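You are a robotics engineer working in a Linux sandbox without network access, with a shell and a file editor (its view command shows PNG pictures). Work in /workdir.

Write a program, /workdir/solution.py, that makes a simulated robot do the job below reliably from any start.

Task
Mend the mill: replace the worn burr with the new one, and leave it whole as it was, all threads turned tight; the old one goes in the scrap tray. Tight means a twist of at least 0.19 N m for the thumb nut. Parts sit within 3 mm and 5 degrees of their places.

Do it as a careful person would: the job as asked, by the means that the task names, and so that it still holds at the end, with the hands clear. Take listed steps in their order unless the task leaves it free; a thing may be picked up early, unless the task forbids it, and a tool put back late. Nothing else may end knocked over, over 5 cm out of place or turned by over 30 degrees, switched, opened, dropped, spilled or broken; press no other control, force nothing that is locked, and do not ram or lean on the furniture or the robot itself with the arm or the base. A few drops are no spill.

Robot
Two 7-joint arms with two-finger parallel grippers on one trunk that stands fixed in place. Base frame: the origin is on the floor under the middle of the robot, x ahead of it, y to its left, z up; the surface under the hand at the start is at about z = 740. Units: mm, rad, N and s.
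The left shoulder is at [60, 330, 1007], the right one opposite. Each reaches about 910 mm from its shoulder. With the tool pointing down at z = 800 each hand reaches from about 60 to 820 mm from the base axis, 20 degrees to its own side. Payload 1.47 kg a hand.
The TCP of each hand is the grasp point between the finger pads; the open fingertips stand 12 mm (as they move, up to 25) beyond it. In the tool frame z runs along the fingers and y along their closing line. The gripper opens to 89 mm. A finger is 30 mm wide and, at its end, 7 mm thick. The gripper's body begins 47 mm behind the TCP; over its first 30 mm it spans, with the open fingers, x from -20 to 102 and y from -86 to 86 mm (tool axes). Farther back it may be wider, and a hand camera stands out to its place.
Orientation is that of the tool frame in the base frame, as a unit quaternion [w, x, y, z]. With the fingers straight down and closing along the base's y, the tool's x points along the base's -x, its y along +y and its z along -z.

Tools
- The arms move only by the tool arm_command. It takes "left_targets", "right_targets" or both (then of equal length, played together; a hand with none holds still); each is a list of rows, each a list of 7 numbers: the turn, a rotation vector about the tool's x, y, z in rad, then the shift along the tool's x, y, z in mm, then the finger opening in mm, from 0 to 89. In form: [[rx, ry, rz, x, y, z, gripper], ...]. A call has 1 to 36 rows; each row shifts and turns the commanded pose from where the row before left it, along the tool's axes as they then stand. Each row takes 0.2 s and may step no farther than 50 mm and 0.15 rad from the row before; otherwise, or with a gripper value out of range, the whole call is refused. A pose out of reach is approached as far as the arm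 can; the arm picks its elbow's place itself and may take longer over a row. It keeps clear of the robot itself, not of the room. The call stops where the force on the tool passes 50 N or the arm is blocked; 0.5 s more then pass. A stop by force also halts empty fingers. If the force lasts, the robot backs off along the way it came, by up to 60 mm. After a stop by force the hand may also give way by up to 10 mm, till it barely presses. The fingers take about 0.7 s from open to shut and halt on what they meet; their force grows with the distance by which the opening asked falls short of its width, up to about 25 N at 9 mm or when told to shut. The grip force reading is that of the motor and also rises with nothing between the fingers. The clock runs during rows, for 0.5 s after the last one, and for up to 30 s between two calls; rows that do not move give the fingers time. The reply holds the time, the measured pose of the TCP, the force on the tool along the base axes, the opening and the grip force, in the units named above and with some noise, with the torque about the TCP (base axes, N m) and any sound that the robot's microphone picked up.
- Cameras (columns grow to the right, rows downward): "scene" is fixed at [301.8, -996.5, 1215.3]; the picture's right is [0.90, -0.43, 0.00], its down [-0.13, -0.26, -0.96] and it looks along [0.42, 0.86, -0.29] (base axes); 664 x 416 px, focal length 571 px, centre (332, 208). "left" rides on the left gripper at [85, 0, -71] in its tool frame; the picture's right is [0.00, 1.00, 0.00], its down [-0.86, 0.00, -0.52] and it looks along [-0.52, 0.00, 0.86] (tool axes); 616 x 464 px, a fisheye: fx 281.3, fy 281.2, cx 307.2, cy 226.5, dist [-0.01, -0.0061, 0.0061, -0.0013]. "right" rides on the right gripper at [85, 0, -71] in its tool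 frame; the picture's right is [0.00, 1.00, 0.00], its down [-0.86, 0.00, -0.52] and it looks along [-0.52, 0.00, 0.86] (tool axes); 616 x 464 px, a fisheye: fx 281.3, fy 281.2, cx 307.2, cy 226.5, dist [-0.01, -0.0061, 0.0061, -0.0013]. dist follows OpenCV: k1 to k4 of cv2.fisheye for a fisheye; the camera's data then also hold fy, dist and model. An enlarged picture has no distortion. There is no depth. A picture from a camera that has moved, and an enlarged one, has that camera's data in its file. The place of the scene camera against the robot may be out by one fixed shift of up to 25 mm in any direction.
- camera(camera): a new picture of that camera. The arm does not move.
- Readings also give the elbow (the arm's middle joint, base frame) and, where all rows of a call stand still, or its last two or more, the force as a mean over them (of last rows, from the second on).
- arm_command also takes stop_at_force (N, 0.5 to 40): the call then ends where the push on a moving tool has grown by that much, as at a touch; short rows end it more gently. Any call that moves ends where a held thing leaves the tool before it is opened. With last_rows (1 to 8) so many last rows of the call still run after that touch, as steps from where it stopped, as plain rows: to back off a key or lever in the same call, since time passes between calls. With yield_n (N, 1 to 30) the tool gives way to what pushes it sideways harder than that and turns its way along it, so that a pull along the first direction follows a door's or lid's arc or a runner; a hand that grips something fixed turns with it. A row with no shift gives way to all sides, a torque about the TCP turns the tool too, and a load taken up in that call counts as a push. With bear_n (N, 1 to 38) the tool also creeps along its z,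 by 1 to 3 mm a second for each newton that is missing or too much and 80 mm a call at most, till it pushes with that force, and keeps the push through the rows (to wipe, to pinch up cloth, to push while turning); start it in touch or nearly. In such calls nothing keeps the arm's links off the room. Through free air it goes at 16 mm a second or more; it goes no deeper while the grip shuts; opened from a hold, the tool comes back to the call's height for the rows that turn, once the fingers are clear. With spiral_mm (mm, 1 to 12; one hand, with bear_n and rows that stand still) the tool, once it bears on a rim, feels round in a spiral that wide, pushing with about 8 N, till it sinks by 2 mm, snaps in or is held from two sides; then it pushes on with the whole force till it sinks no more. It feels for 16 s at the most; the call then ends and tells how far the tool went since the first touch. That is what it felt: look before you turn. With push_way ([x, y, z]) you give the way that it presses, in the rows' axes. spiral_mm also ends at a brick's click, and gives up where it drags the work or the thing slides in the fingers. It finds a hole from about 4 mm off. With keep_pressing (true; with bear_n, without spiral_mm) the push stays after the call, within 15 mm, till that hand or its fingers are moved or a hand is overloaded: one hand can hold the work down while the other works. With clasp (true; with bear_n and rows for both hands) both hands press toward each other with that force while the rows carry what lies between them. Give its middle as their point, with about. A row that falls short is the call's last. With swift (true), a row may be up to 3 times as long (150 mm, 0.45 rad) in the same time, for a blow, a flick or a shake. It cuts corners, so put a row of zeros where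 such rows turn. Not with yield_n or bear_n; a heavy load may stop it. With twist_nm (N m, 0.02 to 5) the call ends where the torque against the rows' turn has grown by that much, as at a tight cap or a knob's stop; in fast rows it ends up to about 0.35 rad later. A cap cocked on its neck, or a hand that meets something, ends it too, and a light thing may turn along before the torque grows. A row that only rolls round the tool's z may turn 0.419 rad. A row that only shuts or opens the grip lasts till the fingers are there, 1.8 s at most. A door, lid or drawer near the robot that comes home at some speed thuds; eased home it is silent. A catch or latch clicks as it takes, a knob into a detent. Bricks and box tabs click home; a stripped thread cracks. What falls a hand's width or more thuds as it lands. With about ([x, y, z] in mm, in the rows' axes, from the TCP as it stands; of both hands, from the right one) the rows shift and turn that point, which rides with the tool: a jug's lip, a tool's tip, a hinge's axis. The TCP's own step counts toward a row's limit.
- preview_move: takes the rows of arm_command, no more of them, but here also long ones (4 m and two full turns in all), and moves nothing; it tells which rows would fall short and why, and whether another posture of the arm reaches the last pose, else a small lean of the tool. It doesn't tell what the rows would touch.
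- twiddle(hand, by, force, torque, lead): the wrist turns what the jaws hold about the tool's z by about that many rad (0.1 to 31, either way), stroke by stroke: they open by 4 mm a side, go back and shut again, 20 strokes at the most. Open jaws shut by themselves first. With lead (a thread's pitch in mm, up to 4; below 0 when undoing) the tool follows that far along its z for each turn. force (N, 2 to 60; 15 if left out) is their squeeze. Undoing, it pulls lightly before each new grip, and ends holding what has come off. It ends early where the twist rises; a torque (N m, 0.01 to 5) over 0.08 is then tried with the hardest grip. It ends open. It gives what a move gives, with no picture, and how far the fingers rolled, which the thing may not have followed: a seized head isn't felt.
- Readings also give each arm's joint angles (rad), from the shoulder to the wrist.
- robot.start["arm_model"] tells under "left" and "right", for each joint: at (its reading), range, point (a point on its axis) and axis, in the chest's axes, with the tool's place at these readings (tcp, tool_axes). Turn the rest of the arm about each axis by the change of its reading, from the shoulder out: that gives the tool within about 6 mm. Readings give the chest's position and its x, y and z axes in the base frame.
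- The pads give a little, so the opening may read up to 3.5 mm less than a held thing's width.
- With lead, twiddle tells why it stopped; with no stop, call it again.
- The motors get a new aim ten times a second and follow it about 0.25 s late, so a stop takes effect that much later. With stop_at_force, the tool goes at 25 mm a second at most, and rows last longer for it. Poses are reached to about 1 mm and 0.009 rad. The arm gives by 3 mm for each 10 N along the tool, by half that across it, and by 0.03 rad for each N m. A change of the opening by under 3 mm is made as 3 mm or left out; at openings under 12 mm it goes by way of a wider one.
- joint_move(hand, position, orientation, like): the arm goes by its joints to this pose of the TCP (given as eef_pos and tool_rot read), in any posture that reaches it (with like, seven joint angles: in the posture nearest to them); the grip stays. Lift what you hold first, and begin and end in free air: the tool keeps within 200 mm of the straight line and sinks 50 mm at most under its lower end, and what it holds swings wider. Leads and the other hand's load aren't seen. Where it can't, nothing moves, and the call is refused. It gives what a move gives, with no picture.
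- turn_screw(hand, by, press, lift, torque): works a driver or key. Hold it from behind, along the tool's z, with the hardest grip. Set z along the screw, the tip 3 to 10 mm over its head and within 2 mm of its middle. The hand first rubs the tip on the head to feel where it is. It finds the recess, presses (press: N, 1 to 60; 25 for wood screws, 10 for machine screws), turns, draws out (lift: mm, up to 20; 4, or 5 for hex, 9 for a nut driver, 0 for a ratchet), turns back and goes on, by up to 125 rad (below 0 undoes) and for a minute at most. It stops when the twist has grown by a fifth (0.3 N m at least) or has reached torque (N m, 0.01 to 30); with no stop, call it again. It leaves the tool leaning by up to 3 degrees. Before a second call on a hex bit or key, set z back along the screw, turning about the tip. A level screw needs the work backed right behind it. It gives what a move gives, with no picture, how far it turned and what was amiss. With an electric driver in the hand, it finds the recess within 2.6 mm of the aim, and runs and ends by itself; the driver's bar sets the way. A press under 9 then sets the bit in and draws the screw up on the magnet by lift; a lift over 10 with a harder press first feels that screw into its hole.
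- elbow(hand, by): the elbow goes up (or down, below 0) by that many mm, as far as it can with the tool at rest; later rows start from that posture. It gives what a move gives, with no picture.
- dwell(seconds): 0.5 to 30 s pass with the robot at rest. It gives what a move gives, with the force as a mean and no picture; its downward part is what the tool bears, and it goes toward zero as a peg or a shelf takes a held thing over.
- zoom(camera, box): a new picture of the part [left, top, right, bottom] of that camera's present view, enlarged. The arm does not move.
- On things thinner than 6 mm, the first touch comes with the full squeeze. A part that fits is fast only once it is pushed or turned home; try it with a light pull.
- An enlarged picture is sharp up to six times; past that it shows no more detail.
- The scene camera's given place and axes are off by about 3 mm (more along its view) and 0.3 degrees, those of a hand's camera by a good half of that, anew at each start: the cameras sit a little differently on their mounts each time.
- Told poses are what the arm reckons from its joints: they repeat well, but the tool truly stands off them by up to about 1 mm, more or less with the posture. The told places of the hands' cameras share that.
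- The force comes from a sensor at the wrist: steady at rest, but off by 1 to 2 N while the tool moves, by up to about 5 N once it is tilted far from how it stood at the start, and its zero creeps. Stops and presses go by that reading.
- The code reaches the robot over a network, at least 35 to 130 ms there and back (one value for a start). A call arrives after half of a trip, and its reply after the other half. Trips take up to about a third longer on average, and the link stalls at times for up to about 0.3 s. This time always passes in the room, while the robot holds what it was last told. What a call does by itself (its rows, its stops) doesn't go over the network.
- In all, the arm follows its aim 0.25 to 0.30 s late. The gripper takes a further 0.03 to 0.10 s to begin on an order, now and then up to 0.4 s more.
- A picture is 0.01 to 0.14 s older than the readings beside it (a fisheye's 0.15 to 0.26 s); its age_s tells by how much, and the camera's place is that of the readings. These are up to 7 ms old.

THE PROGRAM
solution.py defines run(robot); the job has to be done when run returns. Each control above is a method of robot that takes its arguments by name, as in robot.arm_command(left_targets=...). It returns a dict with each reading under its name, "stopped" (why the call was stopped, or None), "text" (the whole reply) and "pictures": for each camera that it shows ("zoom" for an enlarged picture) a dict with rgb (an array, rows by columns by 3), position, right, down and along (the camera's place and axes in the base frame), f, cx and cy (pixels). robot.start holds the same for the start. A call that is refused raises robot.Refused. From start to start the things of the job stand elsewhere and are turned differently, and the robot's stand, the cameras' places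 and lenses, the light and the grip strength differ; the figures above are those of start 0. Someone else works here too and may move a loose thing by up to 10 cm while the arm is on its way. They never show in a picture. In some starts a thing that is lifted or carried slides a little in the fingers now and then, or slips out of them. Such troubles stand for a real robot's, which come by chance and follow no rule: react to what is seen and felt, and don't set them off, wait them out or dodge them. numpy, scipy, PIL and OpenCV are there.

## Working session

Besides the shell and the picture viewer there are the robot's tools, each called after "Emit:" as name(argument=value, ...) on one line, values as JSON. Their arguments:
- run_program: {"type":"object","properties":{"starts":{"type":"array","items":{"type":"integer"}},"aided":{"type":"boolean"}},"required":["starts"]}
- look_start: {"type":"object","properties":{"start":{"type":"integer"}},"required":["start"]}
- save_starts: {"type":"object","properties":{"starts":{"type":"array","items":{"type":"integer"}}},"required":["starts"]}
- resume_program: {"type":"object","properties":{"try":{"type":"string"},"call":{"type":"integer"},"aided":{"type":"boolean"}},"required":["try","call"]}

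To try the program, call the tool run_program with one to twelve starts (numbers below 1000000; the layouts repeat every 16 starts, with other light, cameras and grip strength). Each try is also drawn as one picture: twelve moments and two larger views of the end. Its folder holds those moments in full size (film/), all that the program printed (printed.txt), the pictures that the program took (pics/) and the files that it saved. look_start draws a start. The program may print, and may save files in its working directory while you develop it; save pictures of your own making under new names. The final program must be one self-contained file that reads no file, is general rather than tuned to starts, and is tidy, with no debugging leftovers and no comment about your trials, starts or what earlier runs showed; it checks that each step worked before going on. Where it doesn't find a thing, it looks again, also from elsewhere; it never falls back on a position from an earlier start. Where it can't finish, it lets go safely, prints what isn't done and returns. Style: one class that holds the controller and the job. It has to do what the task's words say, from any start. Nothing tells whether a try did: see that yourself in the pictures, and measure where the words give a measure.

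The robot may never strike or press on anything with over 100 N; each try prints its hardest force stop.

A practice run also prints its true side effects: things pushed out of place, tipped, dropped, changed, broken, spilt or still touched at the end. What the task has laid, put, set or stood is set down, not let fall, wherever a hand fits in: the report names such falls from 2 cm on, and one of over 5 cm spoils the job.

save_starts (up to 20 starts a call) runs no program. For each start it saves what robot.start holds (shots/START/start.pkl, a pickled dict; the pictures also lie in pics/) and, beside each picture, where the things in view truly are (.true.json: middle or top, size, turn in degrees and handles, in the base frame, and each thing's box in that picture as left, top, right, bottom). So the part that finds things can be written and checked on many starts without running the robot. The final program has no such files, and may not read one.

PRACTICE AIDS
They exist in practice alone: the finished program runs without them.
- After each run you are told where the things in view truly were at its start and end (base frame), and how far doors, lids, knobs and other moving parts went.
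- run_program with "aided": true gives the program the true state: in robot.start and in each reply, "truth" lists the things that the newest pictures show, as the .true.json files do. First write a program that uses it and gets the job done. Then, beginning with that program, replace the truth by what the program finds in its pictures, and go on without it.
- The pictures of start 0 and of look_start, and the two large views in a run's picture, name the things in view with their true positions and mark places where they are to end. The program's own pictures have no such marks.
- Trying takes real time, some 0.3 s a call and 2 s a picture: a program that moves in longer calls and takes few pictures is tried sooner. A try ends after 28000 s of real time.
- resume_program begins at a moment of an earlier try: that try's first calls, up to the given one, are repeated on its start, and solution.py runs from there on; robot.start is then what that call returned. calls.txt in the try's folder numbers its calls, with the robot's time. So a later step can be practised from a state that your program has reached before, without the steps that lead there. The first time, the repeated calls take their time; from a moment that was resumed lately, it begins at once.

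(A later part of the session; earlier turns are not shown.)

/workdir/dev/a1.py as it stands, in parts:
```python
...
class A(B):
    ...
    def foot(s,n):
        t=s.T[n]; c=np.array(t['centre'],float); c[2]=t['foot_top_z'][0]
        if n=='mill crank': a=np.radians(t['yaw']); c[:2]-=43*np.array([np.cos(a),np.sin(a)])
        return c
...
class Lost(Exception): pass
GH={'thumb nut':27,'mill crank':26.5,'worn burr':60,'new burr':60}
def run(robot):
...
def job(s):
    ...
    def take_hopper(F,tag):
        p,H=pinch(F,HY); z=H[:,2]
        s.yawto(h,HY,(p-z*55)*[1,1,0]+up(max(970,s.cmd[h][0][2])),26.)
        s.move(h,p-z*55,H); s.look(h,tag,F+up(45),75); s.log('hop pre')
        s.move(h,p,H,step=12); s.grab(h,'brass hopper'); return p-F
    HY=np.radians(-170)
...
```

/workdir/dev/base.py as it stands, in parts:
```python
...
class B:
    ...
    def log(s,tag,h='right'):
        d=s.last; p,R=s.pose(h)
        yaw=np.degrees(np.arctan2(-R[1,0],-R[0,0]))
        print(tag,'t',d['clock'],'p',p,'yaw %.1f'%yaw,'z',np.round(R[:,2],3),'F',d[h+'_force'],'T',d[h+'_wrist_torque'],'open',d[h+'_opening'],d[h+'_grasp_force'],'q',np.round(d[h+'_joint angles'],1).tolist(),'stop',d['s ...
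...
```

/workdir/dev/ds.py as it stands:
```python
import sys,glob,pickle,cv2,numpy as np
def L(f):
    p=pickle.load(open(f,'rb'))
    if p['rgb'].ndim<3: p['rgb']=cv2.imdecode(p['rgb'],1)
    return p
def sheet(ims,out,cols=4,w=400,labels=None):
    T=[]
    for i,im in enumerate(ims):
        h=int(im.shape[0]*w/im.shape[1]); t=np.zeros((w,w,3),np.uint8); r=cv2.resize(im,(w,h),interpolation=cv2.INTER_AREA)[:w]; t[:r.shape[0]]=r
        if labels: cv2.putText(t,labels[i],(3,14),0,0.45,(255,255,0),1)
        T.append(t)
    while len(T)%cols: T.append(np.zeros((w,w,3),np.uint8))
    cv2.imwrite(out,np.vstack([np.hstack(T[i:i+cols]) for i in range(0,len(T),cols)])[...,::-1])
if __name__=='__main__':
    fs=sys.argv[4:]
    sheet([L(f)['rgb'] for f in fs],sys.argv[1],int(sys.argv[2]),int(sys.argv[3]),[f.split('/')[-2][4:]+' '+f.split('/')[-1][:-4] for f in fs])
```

View /workdir/pics/s1.png

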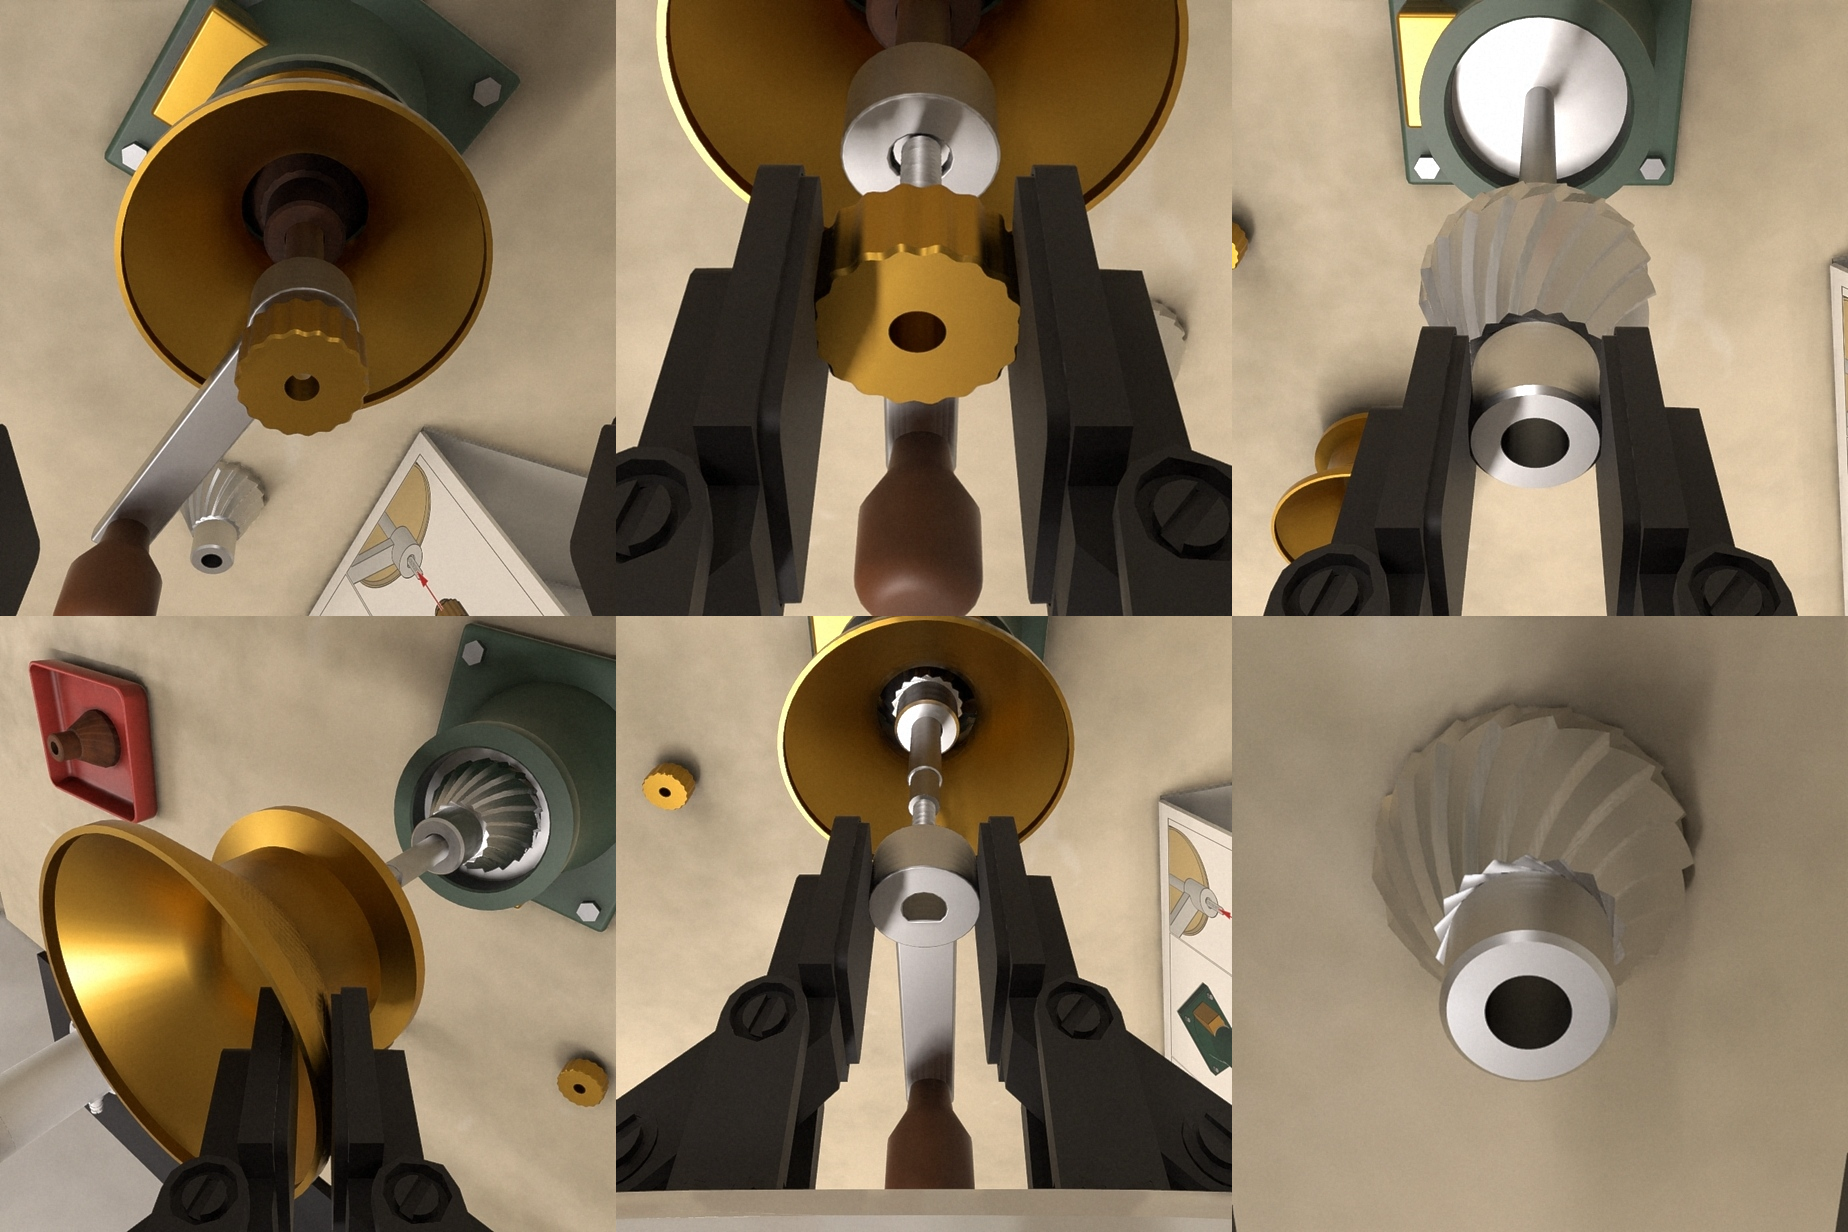

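```bash
cd /workdir; cat > dev/v0.py <<'E'
import sys; sys.path.insert(0,'/workdir/dev')
from ds import *
from scipy.spatial.transform import Rotation as Rot
from scipy.optimize import least_squares
def View(p,cal=np.zeros(6)):
    v=dict(p); ax=Rot.from_matrix(np.column_stack([p['right'],p['down'],p['along']])).as_matrix()
    v['position']=p['position']+ax@cal[:3]; v['axes']=ax@Rot.from_rotvec(cal[3:]).as_matrix(); return v
def project(v,P):
    x,y,z=np.moveaxis((P-v['position'])@v['axes'],-1,0)
    if v.get('model')=='fisheye':
        r=np.hypot(x,y); t=np.arctan2(r,z); s=t*np.polyval([*v['dist'][::-1],1],t*t)/np.maximum(r,1e-9)
    else: s=1/np.maximum(z,1e-3)
    return np.stack([v['cx']+v['f']*x*s,v['cy']+v.get('fy',v['f'])*y*s],-1)
def field(v,sig):
    im=cv2.GaussianBlur(np.log(v['rgb'].astype(np.float32)+25),(0,0),sig)
    gx=cv2.Sobel(im,-1,1,0)*sig/8; gy=cv2.Sobel(im,-1,0,1)*sig/8
    return np.dstack([(gx*gx-gy*gy).sum(2),(2*gx*gy).sum(2),(gx*gx+gy*gy).sum(2)])
def sample(im,uv): return cv2.remap(im,uv.astype(np.float32),None,cv2.INTER_LINEAR)
def ring(r,z,n=72,half=180,b=0):
    a=b+np.radians(half)*((np.arange(n)+.5)*2/n-1); c,s=np.cos(a),np.sin(a)
    return np.stack([r*c,r*s,0*a+z],1),np.stack([-s,c,0*a],1)
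def find(v,F,P,T,reach):
    uv=project(v,P); t=project(v,P+.1*T)-uv; t/=np.linalg.norm(t,axis=-1,keepdims=True); n=t[:,::-1]*[1,-1]
    k=np.linspace(-reach,reach,25); f=sample(F,uv[:,None]+k[:,None]*n[:,None])
    g=np.sqrt(np.maximum(0,f[...,0]*(n[:,:1]**2-n[:,1:]**2)+f[...,1]*2*n[:,:1]*n[:,1:]))
    pk=np.zeros_like(g); pk[:,1:-1]=(g[:,1:-1]>=g[:,2:])&(g[:,1:-1]>g[:,:-2])
    sc=g*pk*np.exp(-(k/reach)**2); i=np.clip(sc.argmax(1),1,23); j=np.arange(len(i))
    a,b,c=g[j,i-1],g[j,i],g[j,i+1]; d=k[i]+(k[1]-k[0])*np.clip(.5*(a-c)/np.minimum(a-2*b+c,-1e-9),-.5,.5)
    w=pk[j,i]*b*b/(f[j,i,2]+.02**2)
    return uv+d[:,None]*n,n,w
def draw(v,Ps,ws=None,k=1):
    im=cv2.resize(v['rgb'],None,fx=k,fy=k,interpolation=cv2.INTER_CUBIC)
    for i,q in enumerate((project(v,Ps)+.5)*k-.5):
        cv2.circle(im,tuple(int(round(x*8)) for x in q),8,(0,255,0) if ws is None or ws[i]>.5 else (255,0,255),-1,16,3)
    return im
E
cat > dev/m1.py <<'E'
from v0 import *
np.set_printoptions(precision=2,suppress=True,linewidth=170)
CAL={}
for r in ['011_start0','011_start3','012_start1','012_start3','012_start5','012_start6','012_start7']:
    ps=[L(f) for f in sorted(glob.glob(f'runs/{r}/*_cal.pkl'))]
    M=np.array(ps[0]['truth']['thumb nut']['centre'])*[1,1,0]
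    # coarse: per picture 2D offset of each ring by grid search
    def model(x,v):
        b=np.arctan2(*(v['position']-M)[1::-1])
        A=ring(x[8],869,90,100,b+np.pi); B=ring(x[9],914,30)
        return [(A[0]+M+[*x[6:8],0],A[1]),(B[0]+M+[*x[6:8],0],B[1])]
    x=np.array([0]*8+[46,3.3],float); obs=[]
    for p in ps:
        v=View(p); F=field(v,2); o=[]
        for P,T in model(x,v):
            G=np.array([[a,b,0] for a in np.arange(-6,6.1,.4) for b in np.arange(-6,6.1,.4)])
            uv=project(v,P+G[:,None]); t=project(v,P+G[:,None]+.1*T)-uv; t/=np.linalg.norm(t,axis=-1,keepdims=True); f=sample(F,uv)
            s=((f[...,0]*(t[...,1]**2-t[...,0]**2)-f[...,1]*2*t[...,0]*t[...,1])/(f[...,2]+.05**2)).mean(1)
            o.append(find(v,field(v,1.2),P+G[s.argmax()],T,4))
        obs.append(o)
    for it in range(4):
        def res(x):
            out=[x[:3]/2,x[3:6]/.003]
            for p,o in zip(ps,obs):
                v=View(p,x[:6])
                for (P,T),(q,n,w) in zip(model(x,View(p)),o): out.append(((project(v,P)-q)*n).sum(1)*w)
            return np.concatenate(out)
        s=least_squares(res,x,loss='soft_l1',f_scale=.5,x_scale=[1]*3+[.003]*3+[1]*4); x=s.x
        obs=[[find(View(p,x[:6]),field(p,1.2),P,T,3) for P,T in model(x,View(p))] for p in ps]
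    v=View(ps[0]); Rt=ps[0]['tool'][1]
    print(r,'dt tool',Rt.T@v['axes']@x[:3],'dr mrad',x[3:6]*1000,'mill',x[6:8],'radii',x[8:],'med res',np.median(abs(s.fun[s.fun!=0])).round(2),[round(float(np.mean(o[k][2])),2) for o in obs for k in (0,1)])
    CAL[r]=x
    if r=='012_start1': sheet([draw(View(p,x[:6]),np.vstack([m[0] for m in model(x,View(p))]),np.concatenate([k[2] for k in o])) for p,o in zip(ps,obs)],'pics/s1.png',3,616)
pickle.dump(CAL,open('dev/cal.pkl','wb'))
E
cd /workdir; python dev/m1.py
```

```text
011_start0 dt tool [-12.09  -2.19  10.36] dr mrad [35.2  -0.24 -0.03] mill [1.71 0.65] radii [42.29  2.87] med res 0.34 [0.87, 0.47, 0.76, 0.89, 0.8, 0.95, 0.73, 0.95, 0.79, 0.94, 1.0, 0.24]
011_start3 dt tool [-0.54 -1.36  0.62] dr mrad [-3.81 -2.05 -0.69] mill [0.62 0.17] radii [45.43  3.28] med res 0.56 [0.89, 0.65, 0.72, 0.47, 0.8, 0.44, 0.66, 0.56, 0.79, 0.45, 1.0, 0.77]
012_start1 dt tool [-11.53   1.26   8.7 ] dr mrad [20.87  1.83  0.82] mill [ 0.57 -0.17] radii [42.98  2.94] med res 0.36 [0.86, 0.32, 0.77, 0.9, 0.7, 0.97, 0.82, 0.96, 0.99, 0.58]
012_start3 dt tool [ 0.12 -1.08  0.2 ] dr mrad [-6.77 -4.21 -0.66] mill [-0.1   0.65] radii [45.25  3.38] med res 0.47 [0.88, 0.91, 0.69, 0.93, 0.65, 0.96, 0.78, 0.96, 0.99, 0.92]
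012_start5 dt tool [-0.6  -0.09  0.22] dr mrad [-0.56  6.51  1.81] mill [0.03 2.27] radii [45.09  3.2 ] med res 0.64 [0.89, 0.87, 0.74, 0.91, 0.69, 0.94, 0.82, 0.88, 0.99, 0.78]
012_start6 dt tool [1.17 0.31 2.29] dr mrad [-6.37 -2.1  -0.23] mill [ 1.06 -1.25] radii [45.3   3.17] med res 0.47 [0.88, 0.73, 0.75, 0.46, 0.68, 0.96, 0.83, 0.49, 0.99, 0.78]
012_start7 dt tool [-14.04  -0.19  10.17] dr mrad [34.94  1.61  1.5 ] mill [0.54 0.95] radii [42.14  2.84] med res 0.36 [0.87, 0.22, 0.74, 0.91, 0.68, 0.98, 0.81, 0.96, 0.99, 0.3]
```

View /workdir/pics/s1.png

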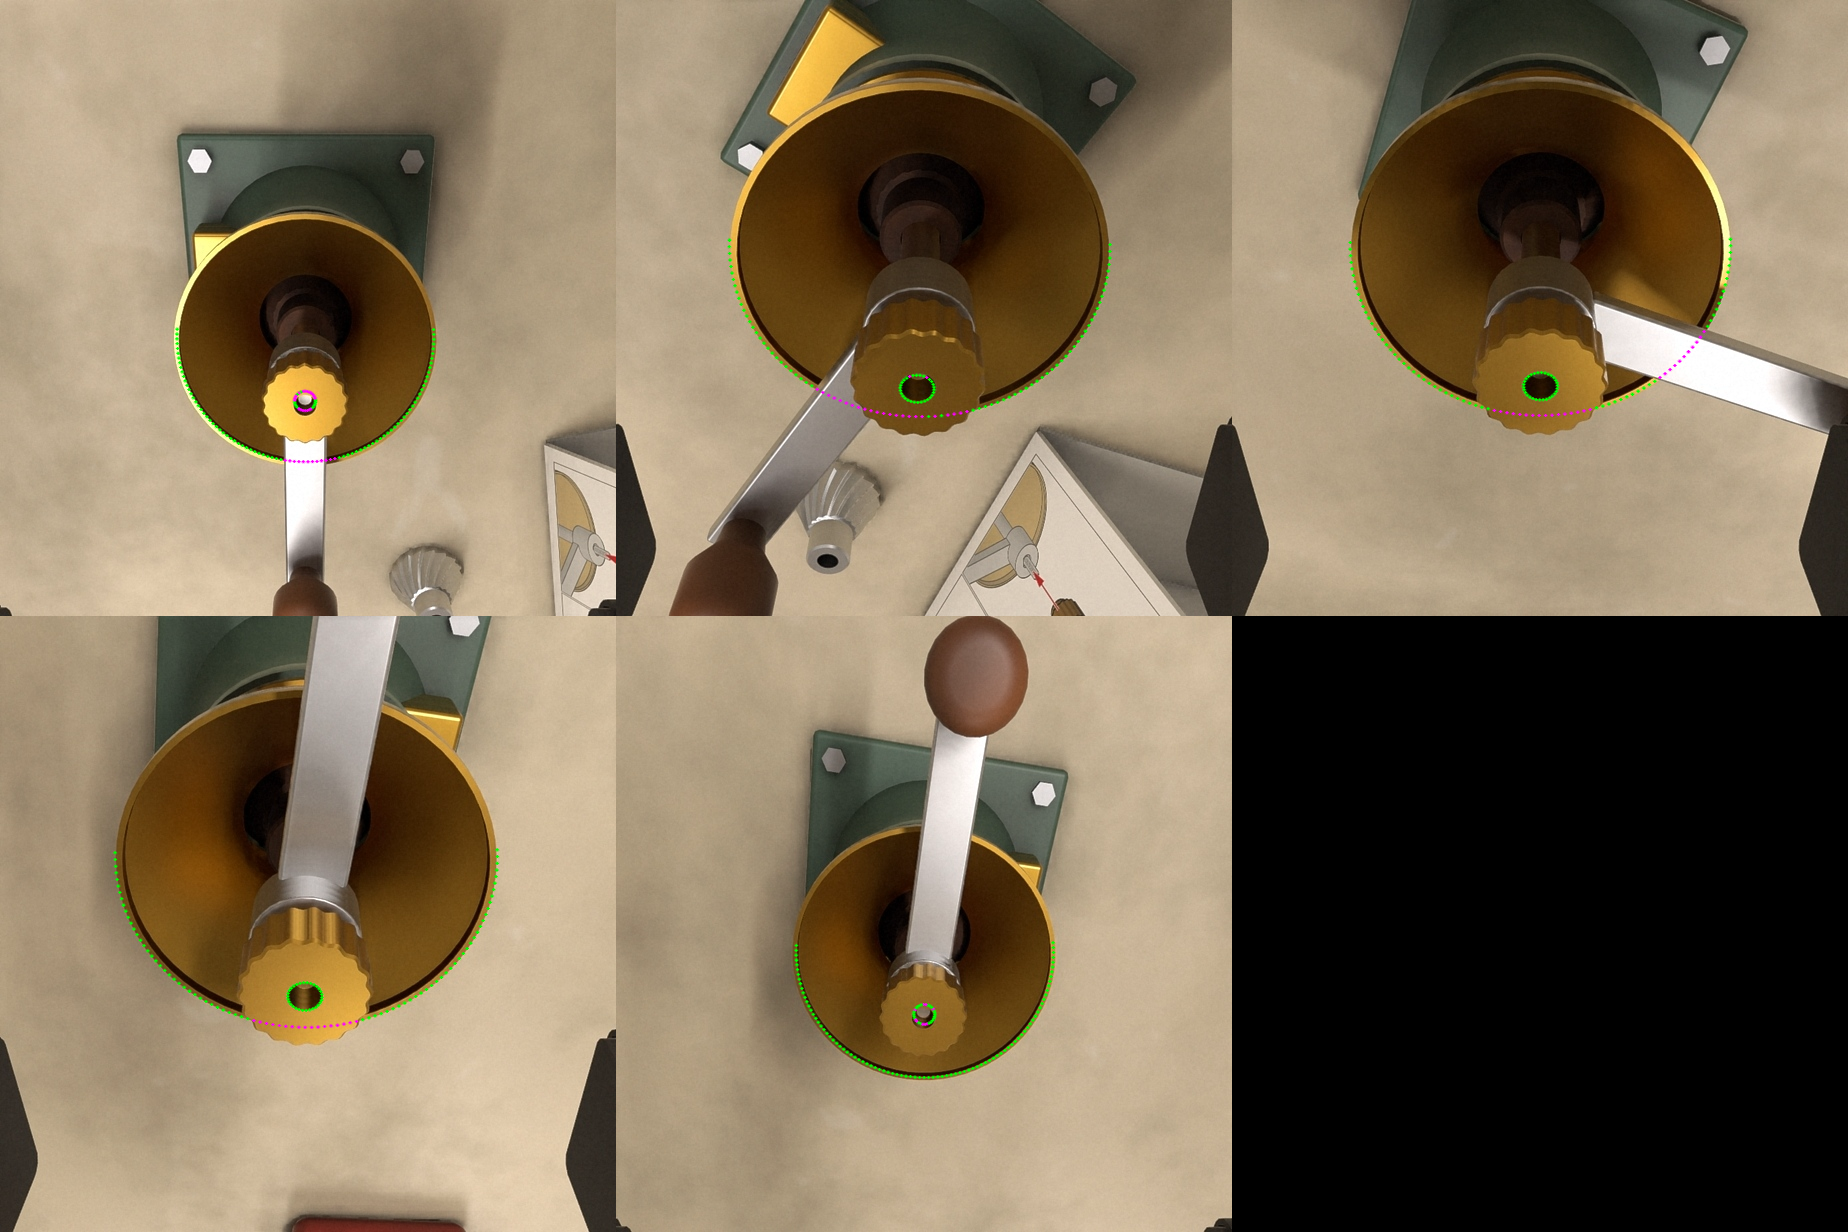

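```bash
cd /workdir; cat >> dev/v0.py <<'E'
def score(v,F,P,T,eps=.04):
    uv=project(v,P); t=project(v,P+.1*T)-uv; t/=np.linalg.norm(t,axis=-1,keepdims=True); f=sample(F,uv)
    return ((f[...,0]*(t[...,1]**2-t[...,0]**2)-f[...,1]*2*t[...,0]*t[...,1])/(f[...,2]+eps**2))
RUNS=['011_start0','011_start3','012_start1','012_start3','012_start5','012_start6','012_start7']
np.set_printoptions(precision=2,suppress=True,linewidth=190)
E
cat > dev/m2.py <<'E'
from v0 import *
ims=[]
for r,k in [('012_start1',1),('012_start3',2),('012_start6',3)]:
    p=[L(f) for f in sorted(glob.glob(f'runs/{r}/*_cal.pkl'))][k]; v=View(p)
    M=np.array(p['truth']['thumb nut']['centre'])*[1,1,0]; b=np.arctan2(*(v['position']-M)[1::-1])
    G=np.array([[a,b,0] for a in np.arange(-6,6.1,.25) for b in np.arange(-6,6.1,.25)])
    P,T=[np.vstack(x) for x in zip(ring(46,869,60),ring(44.5,869,60))]
    g=G[score(v,field(v,1.3),P+M+G[:,None],T).mean(1).argmax()]; print(g)
    a=b+np.linspace(-np.pi,np.pi,1400)[None]; rr=np.arange(51,39,-.05)[:,None]
    im=sample(v['rgb'],project(v,np.stack([rr*np.cos(a),rr*np.sin(a),869+0*a*rr],-1)+M+g))
    for q in range(40,51): cv2.line(im,(0,int((51-q)*20)),(15,int((51-q)*20)),(0,255,255)); cv2.putText(im,str(q),(18,int((51-q)*20)+4),0,.35,(0,255,255))
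    ims.append(im)
for r in ['012_start1','012_start7']:
    p=L(glob.glob(f'runs/{r}/*_thumb_low.pkl')[0]); v=View(p); M=np.array(p['truth']['thumb nut']['centre'])*[1,1,0];b=np.arctan2(*(v['position']-M)[1::-1])
    G=np.array([[a,b,0] for a in np.arange(-6,6.1,.1) for b in np.arange(-6,6.1,.1)])
    P,T=ring(3.3,757,40); g=G[score(v,field(v,2),P+M+G[:,None],T,.3).mean(1).argmax()]; print(g)
    a=b+np.linspace(-np.pi,np.pi,1400)[None]; rr=np.arange(15,1,-.05)[:,None]
    im=sample(v['rgb'],project(v,np.stack([rr*np.cos(a),rr*np.sin(a),757+0*a*rr],-1)+M+g))
    for q in range(2,15): cv2.line(im,(0,int((15-q)*20)),(15,int((15-q)*20)),(0,255,255)); cv2.putText(im,str(q),(18,int((15-q)*20)+4),0,.35,(0,255,255))
    ims.append(im)
cv2.imwrite('pics/s1.png',np.vstack(ims)[...,::-1])
E
python dev/m2.py
```

```text
[-2.    0.25  0.  ]
[ 1.75 -0.5   0.  ]
[ 0.   -1.25  0.  ]
[-1.4  1.6  0. ]
[0.3 2.1 0. ]
```

View /workdir/pics/s1.png

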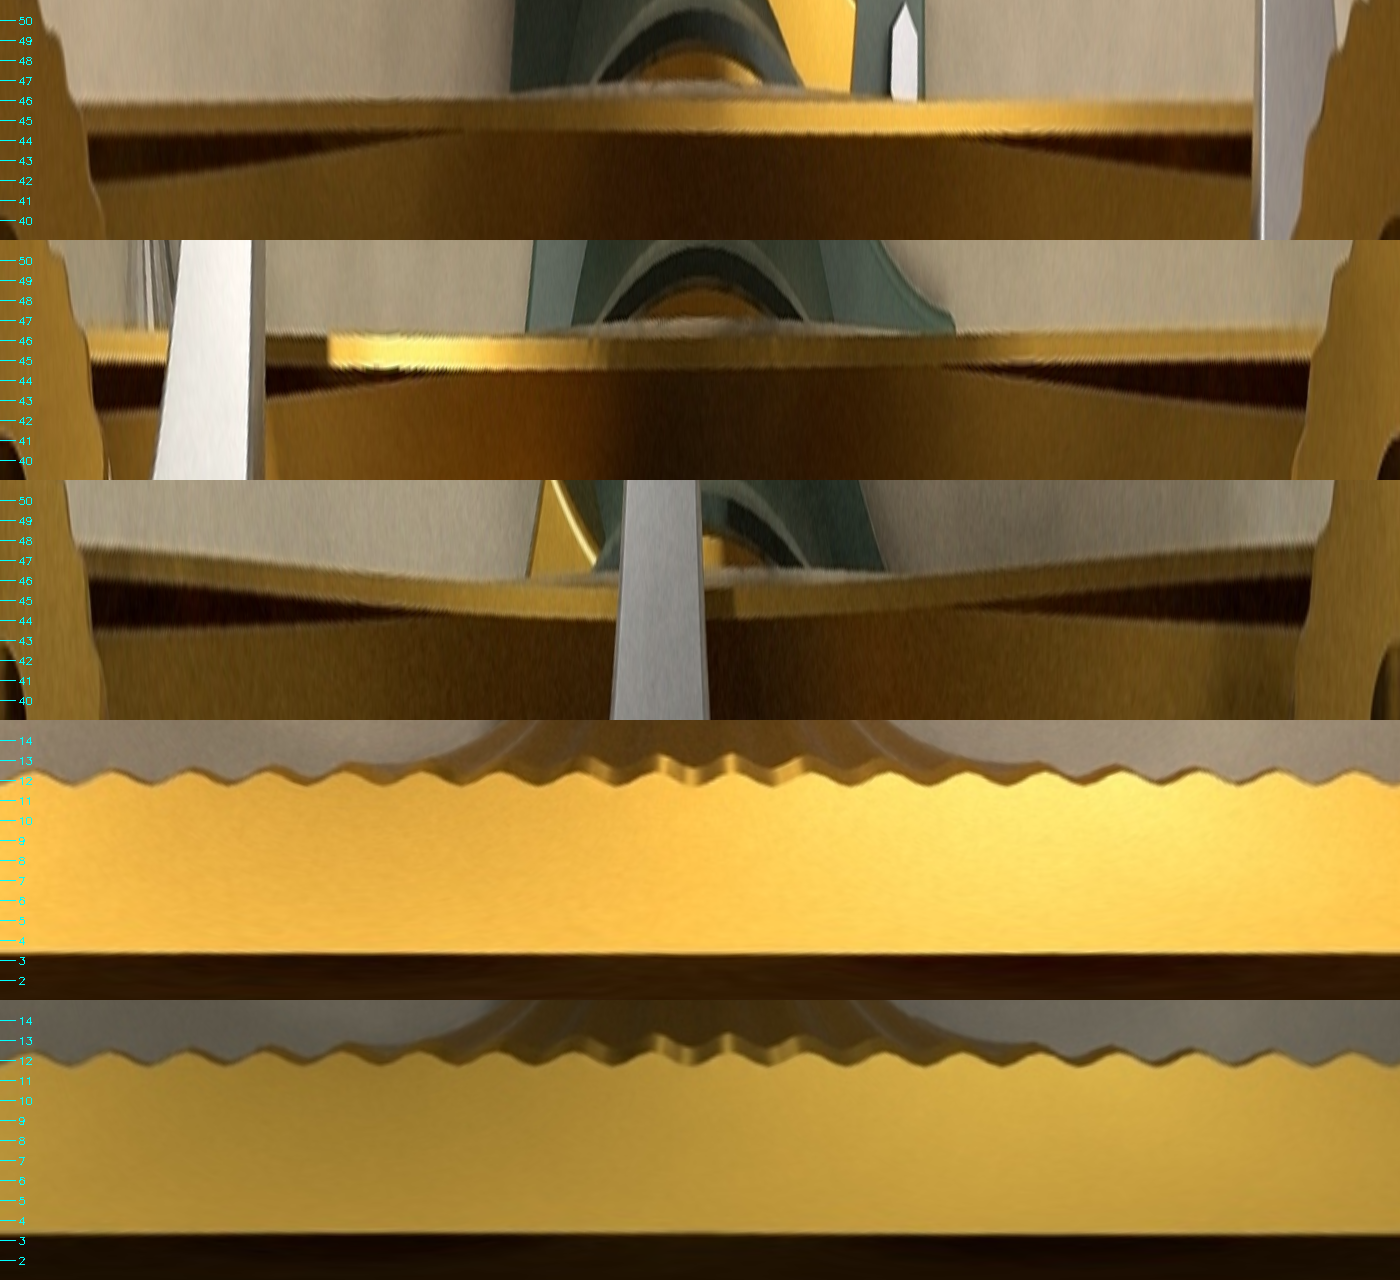

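```bash
cd /workdir; cat >> dev/v0.py <<'E'
def rings(spec,b,n=None):
    out=[ring(r,z,int(np.clip(np.sqrt(r)*abs(h)/15,8,60)),abs(h),b+(np.pi if h<0 else 0)) for r,z,h in spec]
    return [np.vstack(x) for x in zip(*out)]
E
cat > dev/m3.py <<'E'
from v0 import *
CAL={}
SP=[(46,869,180),(44.5,869,180),(44.5,866,-70),(3.35,914,180),(12.3,914,-100)]
for r in RUNS:
    ps=[L(f) for f in sorted(glob.glob(f'runs/{r}/*_cal.pkl'))]
    M=np.array(ps[0]['truth']['thumb nut']['centre'])*[1,1,0]
    obs=[];mods=[]
    for p in ps:
        v=View(p); P,T=rings(SP,np.arctan2(*(v['position']-M)[1::-1])); mods.append((P,T)); g=np.zeros(3)
        for sig,span,st in((3,6,.75),(1.3,1.5,.2)):
            a=np.arange(-span,span+.01,st); G=g+np.stack(np.meshgrid(a,a,a),-1).reshape(-1,3)
            g=G[score(v,field(v,sig),P+M+G[:,None],T).mean(1).argmax()]
        obs.append(find(v,field(v,1.),P+M+g,T,2.5))
    x=np.zeros(8)
    for it in range(3):
        def res(x):
            out=[x[:3]/2,x[3:6]/.003]
            for p,(P,T),(q,n,w) in zip(ps,mods,obs): out.append(((project(View(p,x[:6]),P+M+[*x[6:8],0])-q)*n).sum(1)*w)
            return np.concatenate(out)
        s=least_squares(res,x,loss='cauchy',f_scale=.7,x_scale=[1]*3+[.003]*3+[1]*2); x=s.x
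        obs=[find(View(p,x[:6]),field(p,1.),P+M+[*x[6:8],0],T,2.5) for p,(P,T) in zip(ps,mods)]
    v=View(ps[0]); Rt=ps[0]['tool'][1]
    print(r,'dt tool',Rt.T@v['axes']@x[:3],'dr mrad',x[3:6]*1000,'mill',x[6:8],'med res',np.median(abs(s.fun[s.fun!=0])).round(2),[round(float(np.mean(o[2])),2) for o in obs])
    for p,(P,T),(q,n,w) in zip(ps,mods,obs):
        f=lambda d:((project(View(p,x[:6]),P+M+[*x[6:8],0]+d)-q)*n).sum(1)*w
        print('   ',least_squares(f,np.zeros(3),loss='cauchy',f_scale=.7).x,end='')
    print()
    CAL[r]=x
pickle.dump(CAL,open('dev/cal.pkl','wb'))
E
python dev/m3.py
```

```text
011_start0 dt tool [ 1.33 -2.69  0.62] dr mrad [-0.62  1.18  0.09] mill [1.73 0.67] med res 0.31 [0.88, 0.8, 0.84, 0.78, 0.81, 0.9]
    [ 0.01 -0.02 -0.08]    [-0.31 -0.12  0.46]    [ 0.09 -0.09 -0.05]    [-0.11  0.14 -0.37]    [-0.08  0.06 -0.08]    [ 0.03  0.07 -0.05]
011_start3 dt tool [-1.7  -1.85  1.04] dr mrad [0.27 0.55 0.31] mill [-0.17  0.69] med res 0.27 [0.91, 0.79, 0.84, 0.79, 0.81, 0.92]
    [-0.03 -0.09  0.05]    [ 0.01  0.13 -0.06]    [-0.02  0.05  0.21]    [-0.06  0.01 -0.08]    [ 0.06 -0.01 -0.06]    [-0.03  0.06 -0.18]
012_start1 dt tool [-0.89  1.15  0.32] dr mrad [-5.64  3.29  0.72] mill [ 0.57 -0.31] med res 0.36 [0.89, 0.79, 0.76, 0.81, 0.92]
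    [ 0.12 -0.23 -0.04]    [-0.    0.07 -0.13]    [-0.03 -0.01  0.13]    [-0.03  0.04  0.01]    [ 0.18 -0.02 -0.23]
012_start3 dt tool [-1.76 -1.17  0.87] dr mrad [ 0.85 -2.56  0.01] mill [-0.21  0.69] med res 0.33 [0.89, 0.81, 0.76, 0.81, 0.92]
    [-0.07 -0.   -0.05]    [-0.07 -0.01  0.09]    [ 0.1  -0.05 -0.07]    [ 0.05  0.16 -0.05]    [-0.2   0.09 -0.18]
012_start5 dt tool [-0.18 17.33 -3.23] dr mrad [ -0.69 -98.08 175.67] mill [0.25 2.4 ] med res 0.33 [0.88, 0.8, 0.74, 0.79, 0.91]
    [-0.1  -0.16 -0.51]    [ 0.22 -0.3  -0.22]    [-0.16  0.09 -0.28]    [-0.13 -0.04 -0.16]    [ 0.05  0.05 -0.14]
012_start6 dt tool [-0.29  0.33  1.63] dr mrad [ 2.19 -1.69 -1.09] mill [ 0.33 -1.35] med res 0.36 [0.9, 0.81, 0.74, 0.81, 0.91]
    [ 0.06 -0.09 -0.28]    [-0.06 -0.1   0.13]    [-0.01  0.03 -0.37]    [-0.14  0.02  0.16]    [ 0.05  0.   -0.04]
012_start7 dt tool [-0.3  -0.28 -0.22] dr mrad [-1.8   1.85  2.25] mill [0.54 0.95] med res 0.34 [0.89, 0.81, 0.78, 0.81, 0.92]
    [ 0.12 -0.05 -0.04]    [-0.06 -0.01 -0.18]    [ 0.02 -0.08  0.1 ]    [-0.05  0.01  0.08]    [ 0.23  0.01 -0.01]
```

```bash
cd /workdir; cat > dev/m4.py <<'E'
from v0 import *
CAL=pickle.load(open('dev/cal.pkl','rb'))
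ims=[]
def unwrap(r,tag,name,spec,z,r0,r1,s,fix=None):
    p=L(glob.glob(f'runs/{r}/*_{tag}.pkl')[0]); v=View(p,CAL[r][:6] if p['hand']=='right' else np.zeros(6)); t=p['truth'][name]
    M=np.array(t['centre'])*[1,1,0]+[0,0,t['foot_top_z'][0]]
    if name=='mill crank': M[1]+=43
    b=np.arctan2(*(v['position']-M)[1::-1])
    G=np.array([[a,b,0] for a in np.arange(-4,4.1,.1) for b in np.arange(-4,4.1,.1)])
    P,T=rings(spec,b); g=G[score(v,field(v,1.5),P+M+G[:,None],T,.3).mean(1).argmax()]; print(r,tag,g)
    a=b+np.linspace(-np.pi,np.pi,900)[None]; rr=np.arange(r1,r0,-1/s)[:,None]
    im=sample(v['rgb'],project(v,np.stack([rr*np.cos(a),rr*np.sin(a),z+0*a*rr],-1)+M+g))
    for q in range(r0,r1): cv2.line(im,(0,int((r1-q)*s)),(15,int((r1-q)*s)),(0,255,255)); cv2.putText(im,str(q),(18,int((r1-q)*s)+4),0,.35,(0,255,255));cv2.line(im,(445,int((r1-q)*s)),(455,int((r1-q)*s)),(0,255,255))
    ims.append(im)
for r in ['012_start1','012_start7']:
    unwrap(r,'new_low','new burr',[(5.3,46,180)],46,3,14,20)
    unwrap(r,'new_low','new burr',[(5.3,46,180)],0,18,29,20)
    unwrap(r,'worn_low','worn burr',[(5.3,46,180)],46,3,14,20)
    unwrap(r,'worn_low','worn burr',[(5.3,46,180)],0,18,29,20)
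    unwrap(r,'mill_low','mill crank',[(12,14,180)],14,2,14,20)
    unwrap(r,'hop_low','brass hopper',[(46,60,-100),(44.5,60,180)],7,32,43,20)
cv2.imwrite('pics/s1.png',np.hstack([np.vstack(ims[:6]),np.vstack(ims[6:])])[...,::-1])
E
python dev/m4.py
```

```text
012_start1 new_low [ 0.1 -0.6  0. ]
012_start1 new_low [ 0.1 -0.6  0. ]
012_start1 worn_low [ 0.2 -1.2  0. ]
012_start1 worn_low [ 0.2 -1.2  0. ]
012_start1 mill_low [ 0.5 -0.7  0. ]
012_start1 hop_low [ 0.8 -0.2  0. ]
012_start7 new_low [0.6 0.7 0. ]
012_start7 new_low [0.6 0.7 0. ]
012_start7 worn_low [ 0.3 -1.3  0. ]
012_start7 worn_low [ 0.3 -1.3  0. ]
012_start7 mill_low [0.3 1.2 0. ]
012_start7 hop_low [0.8 0.9 0. ]
```

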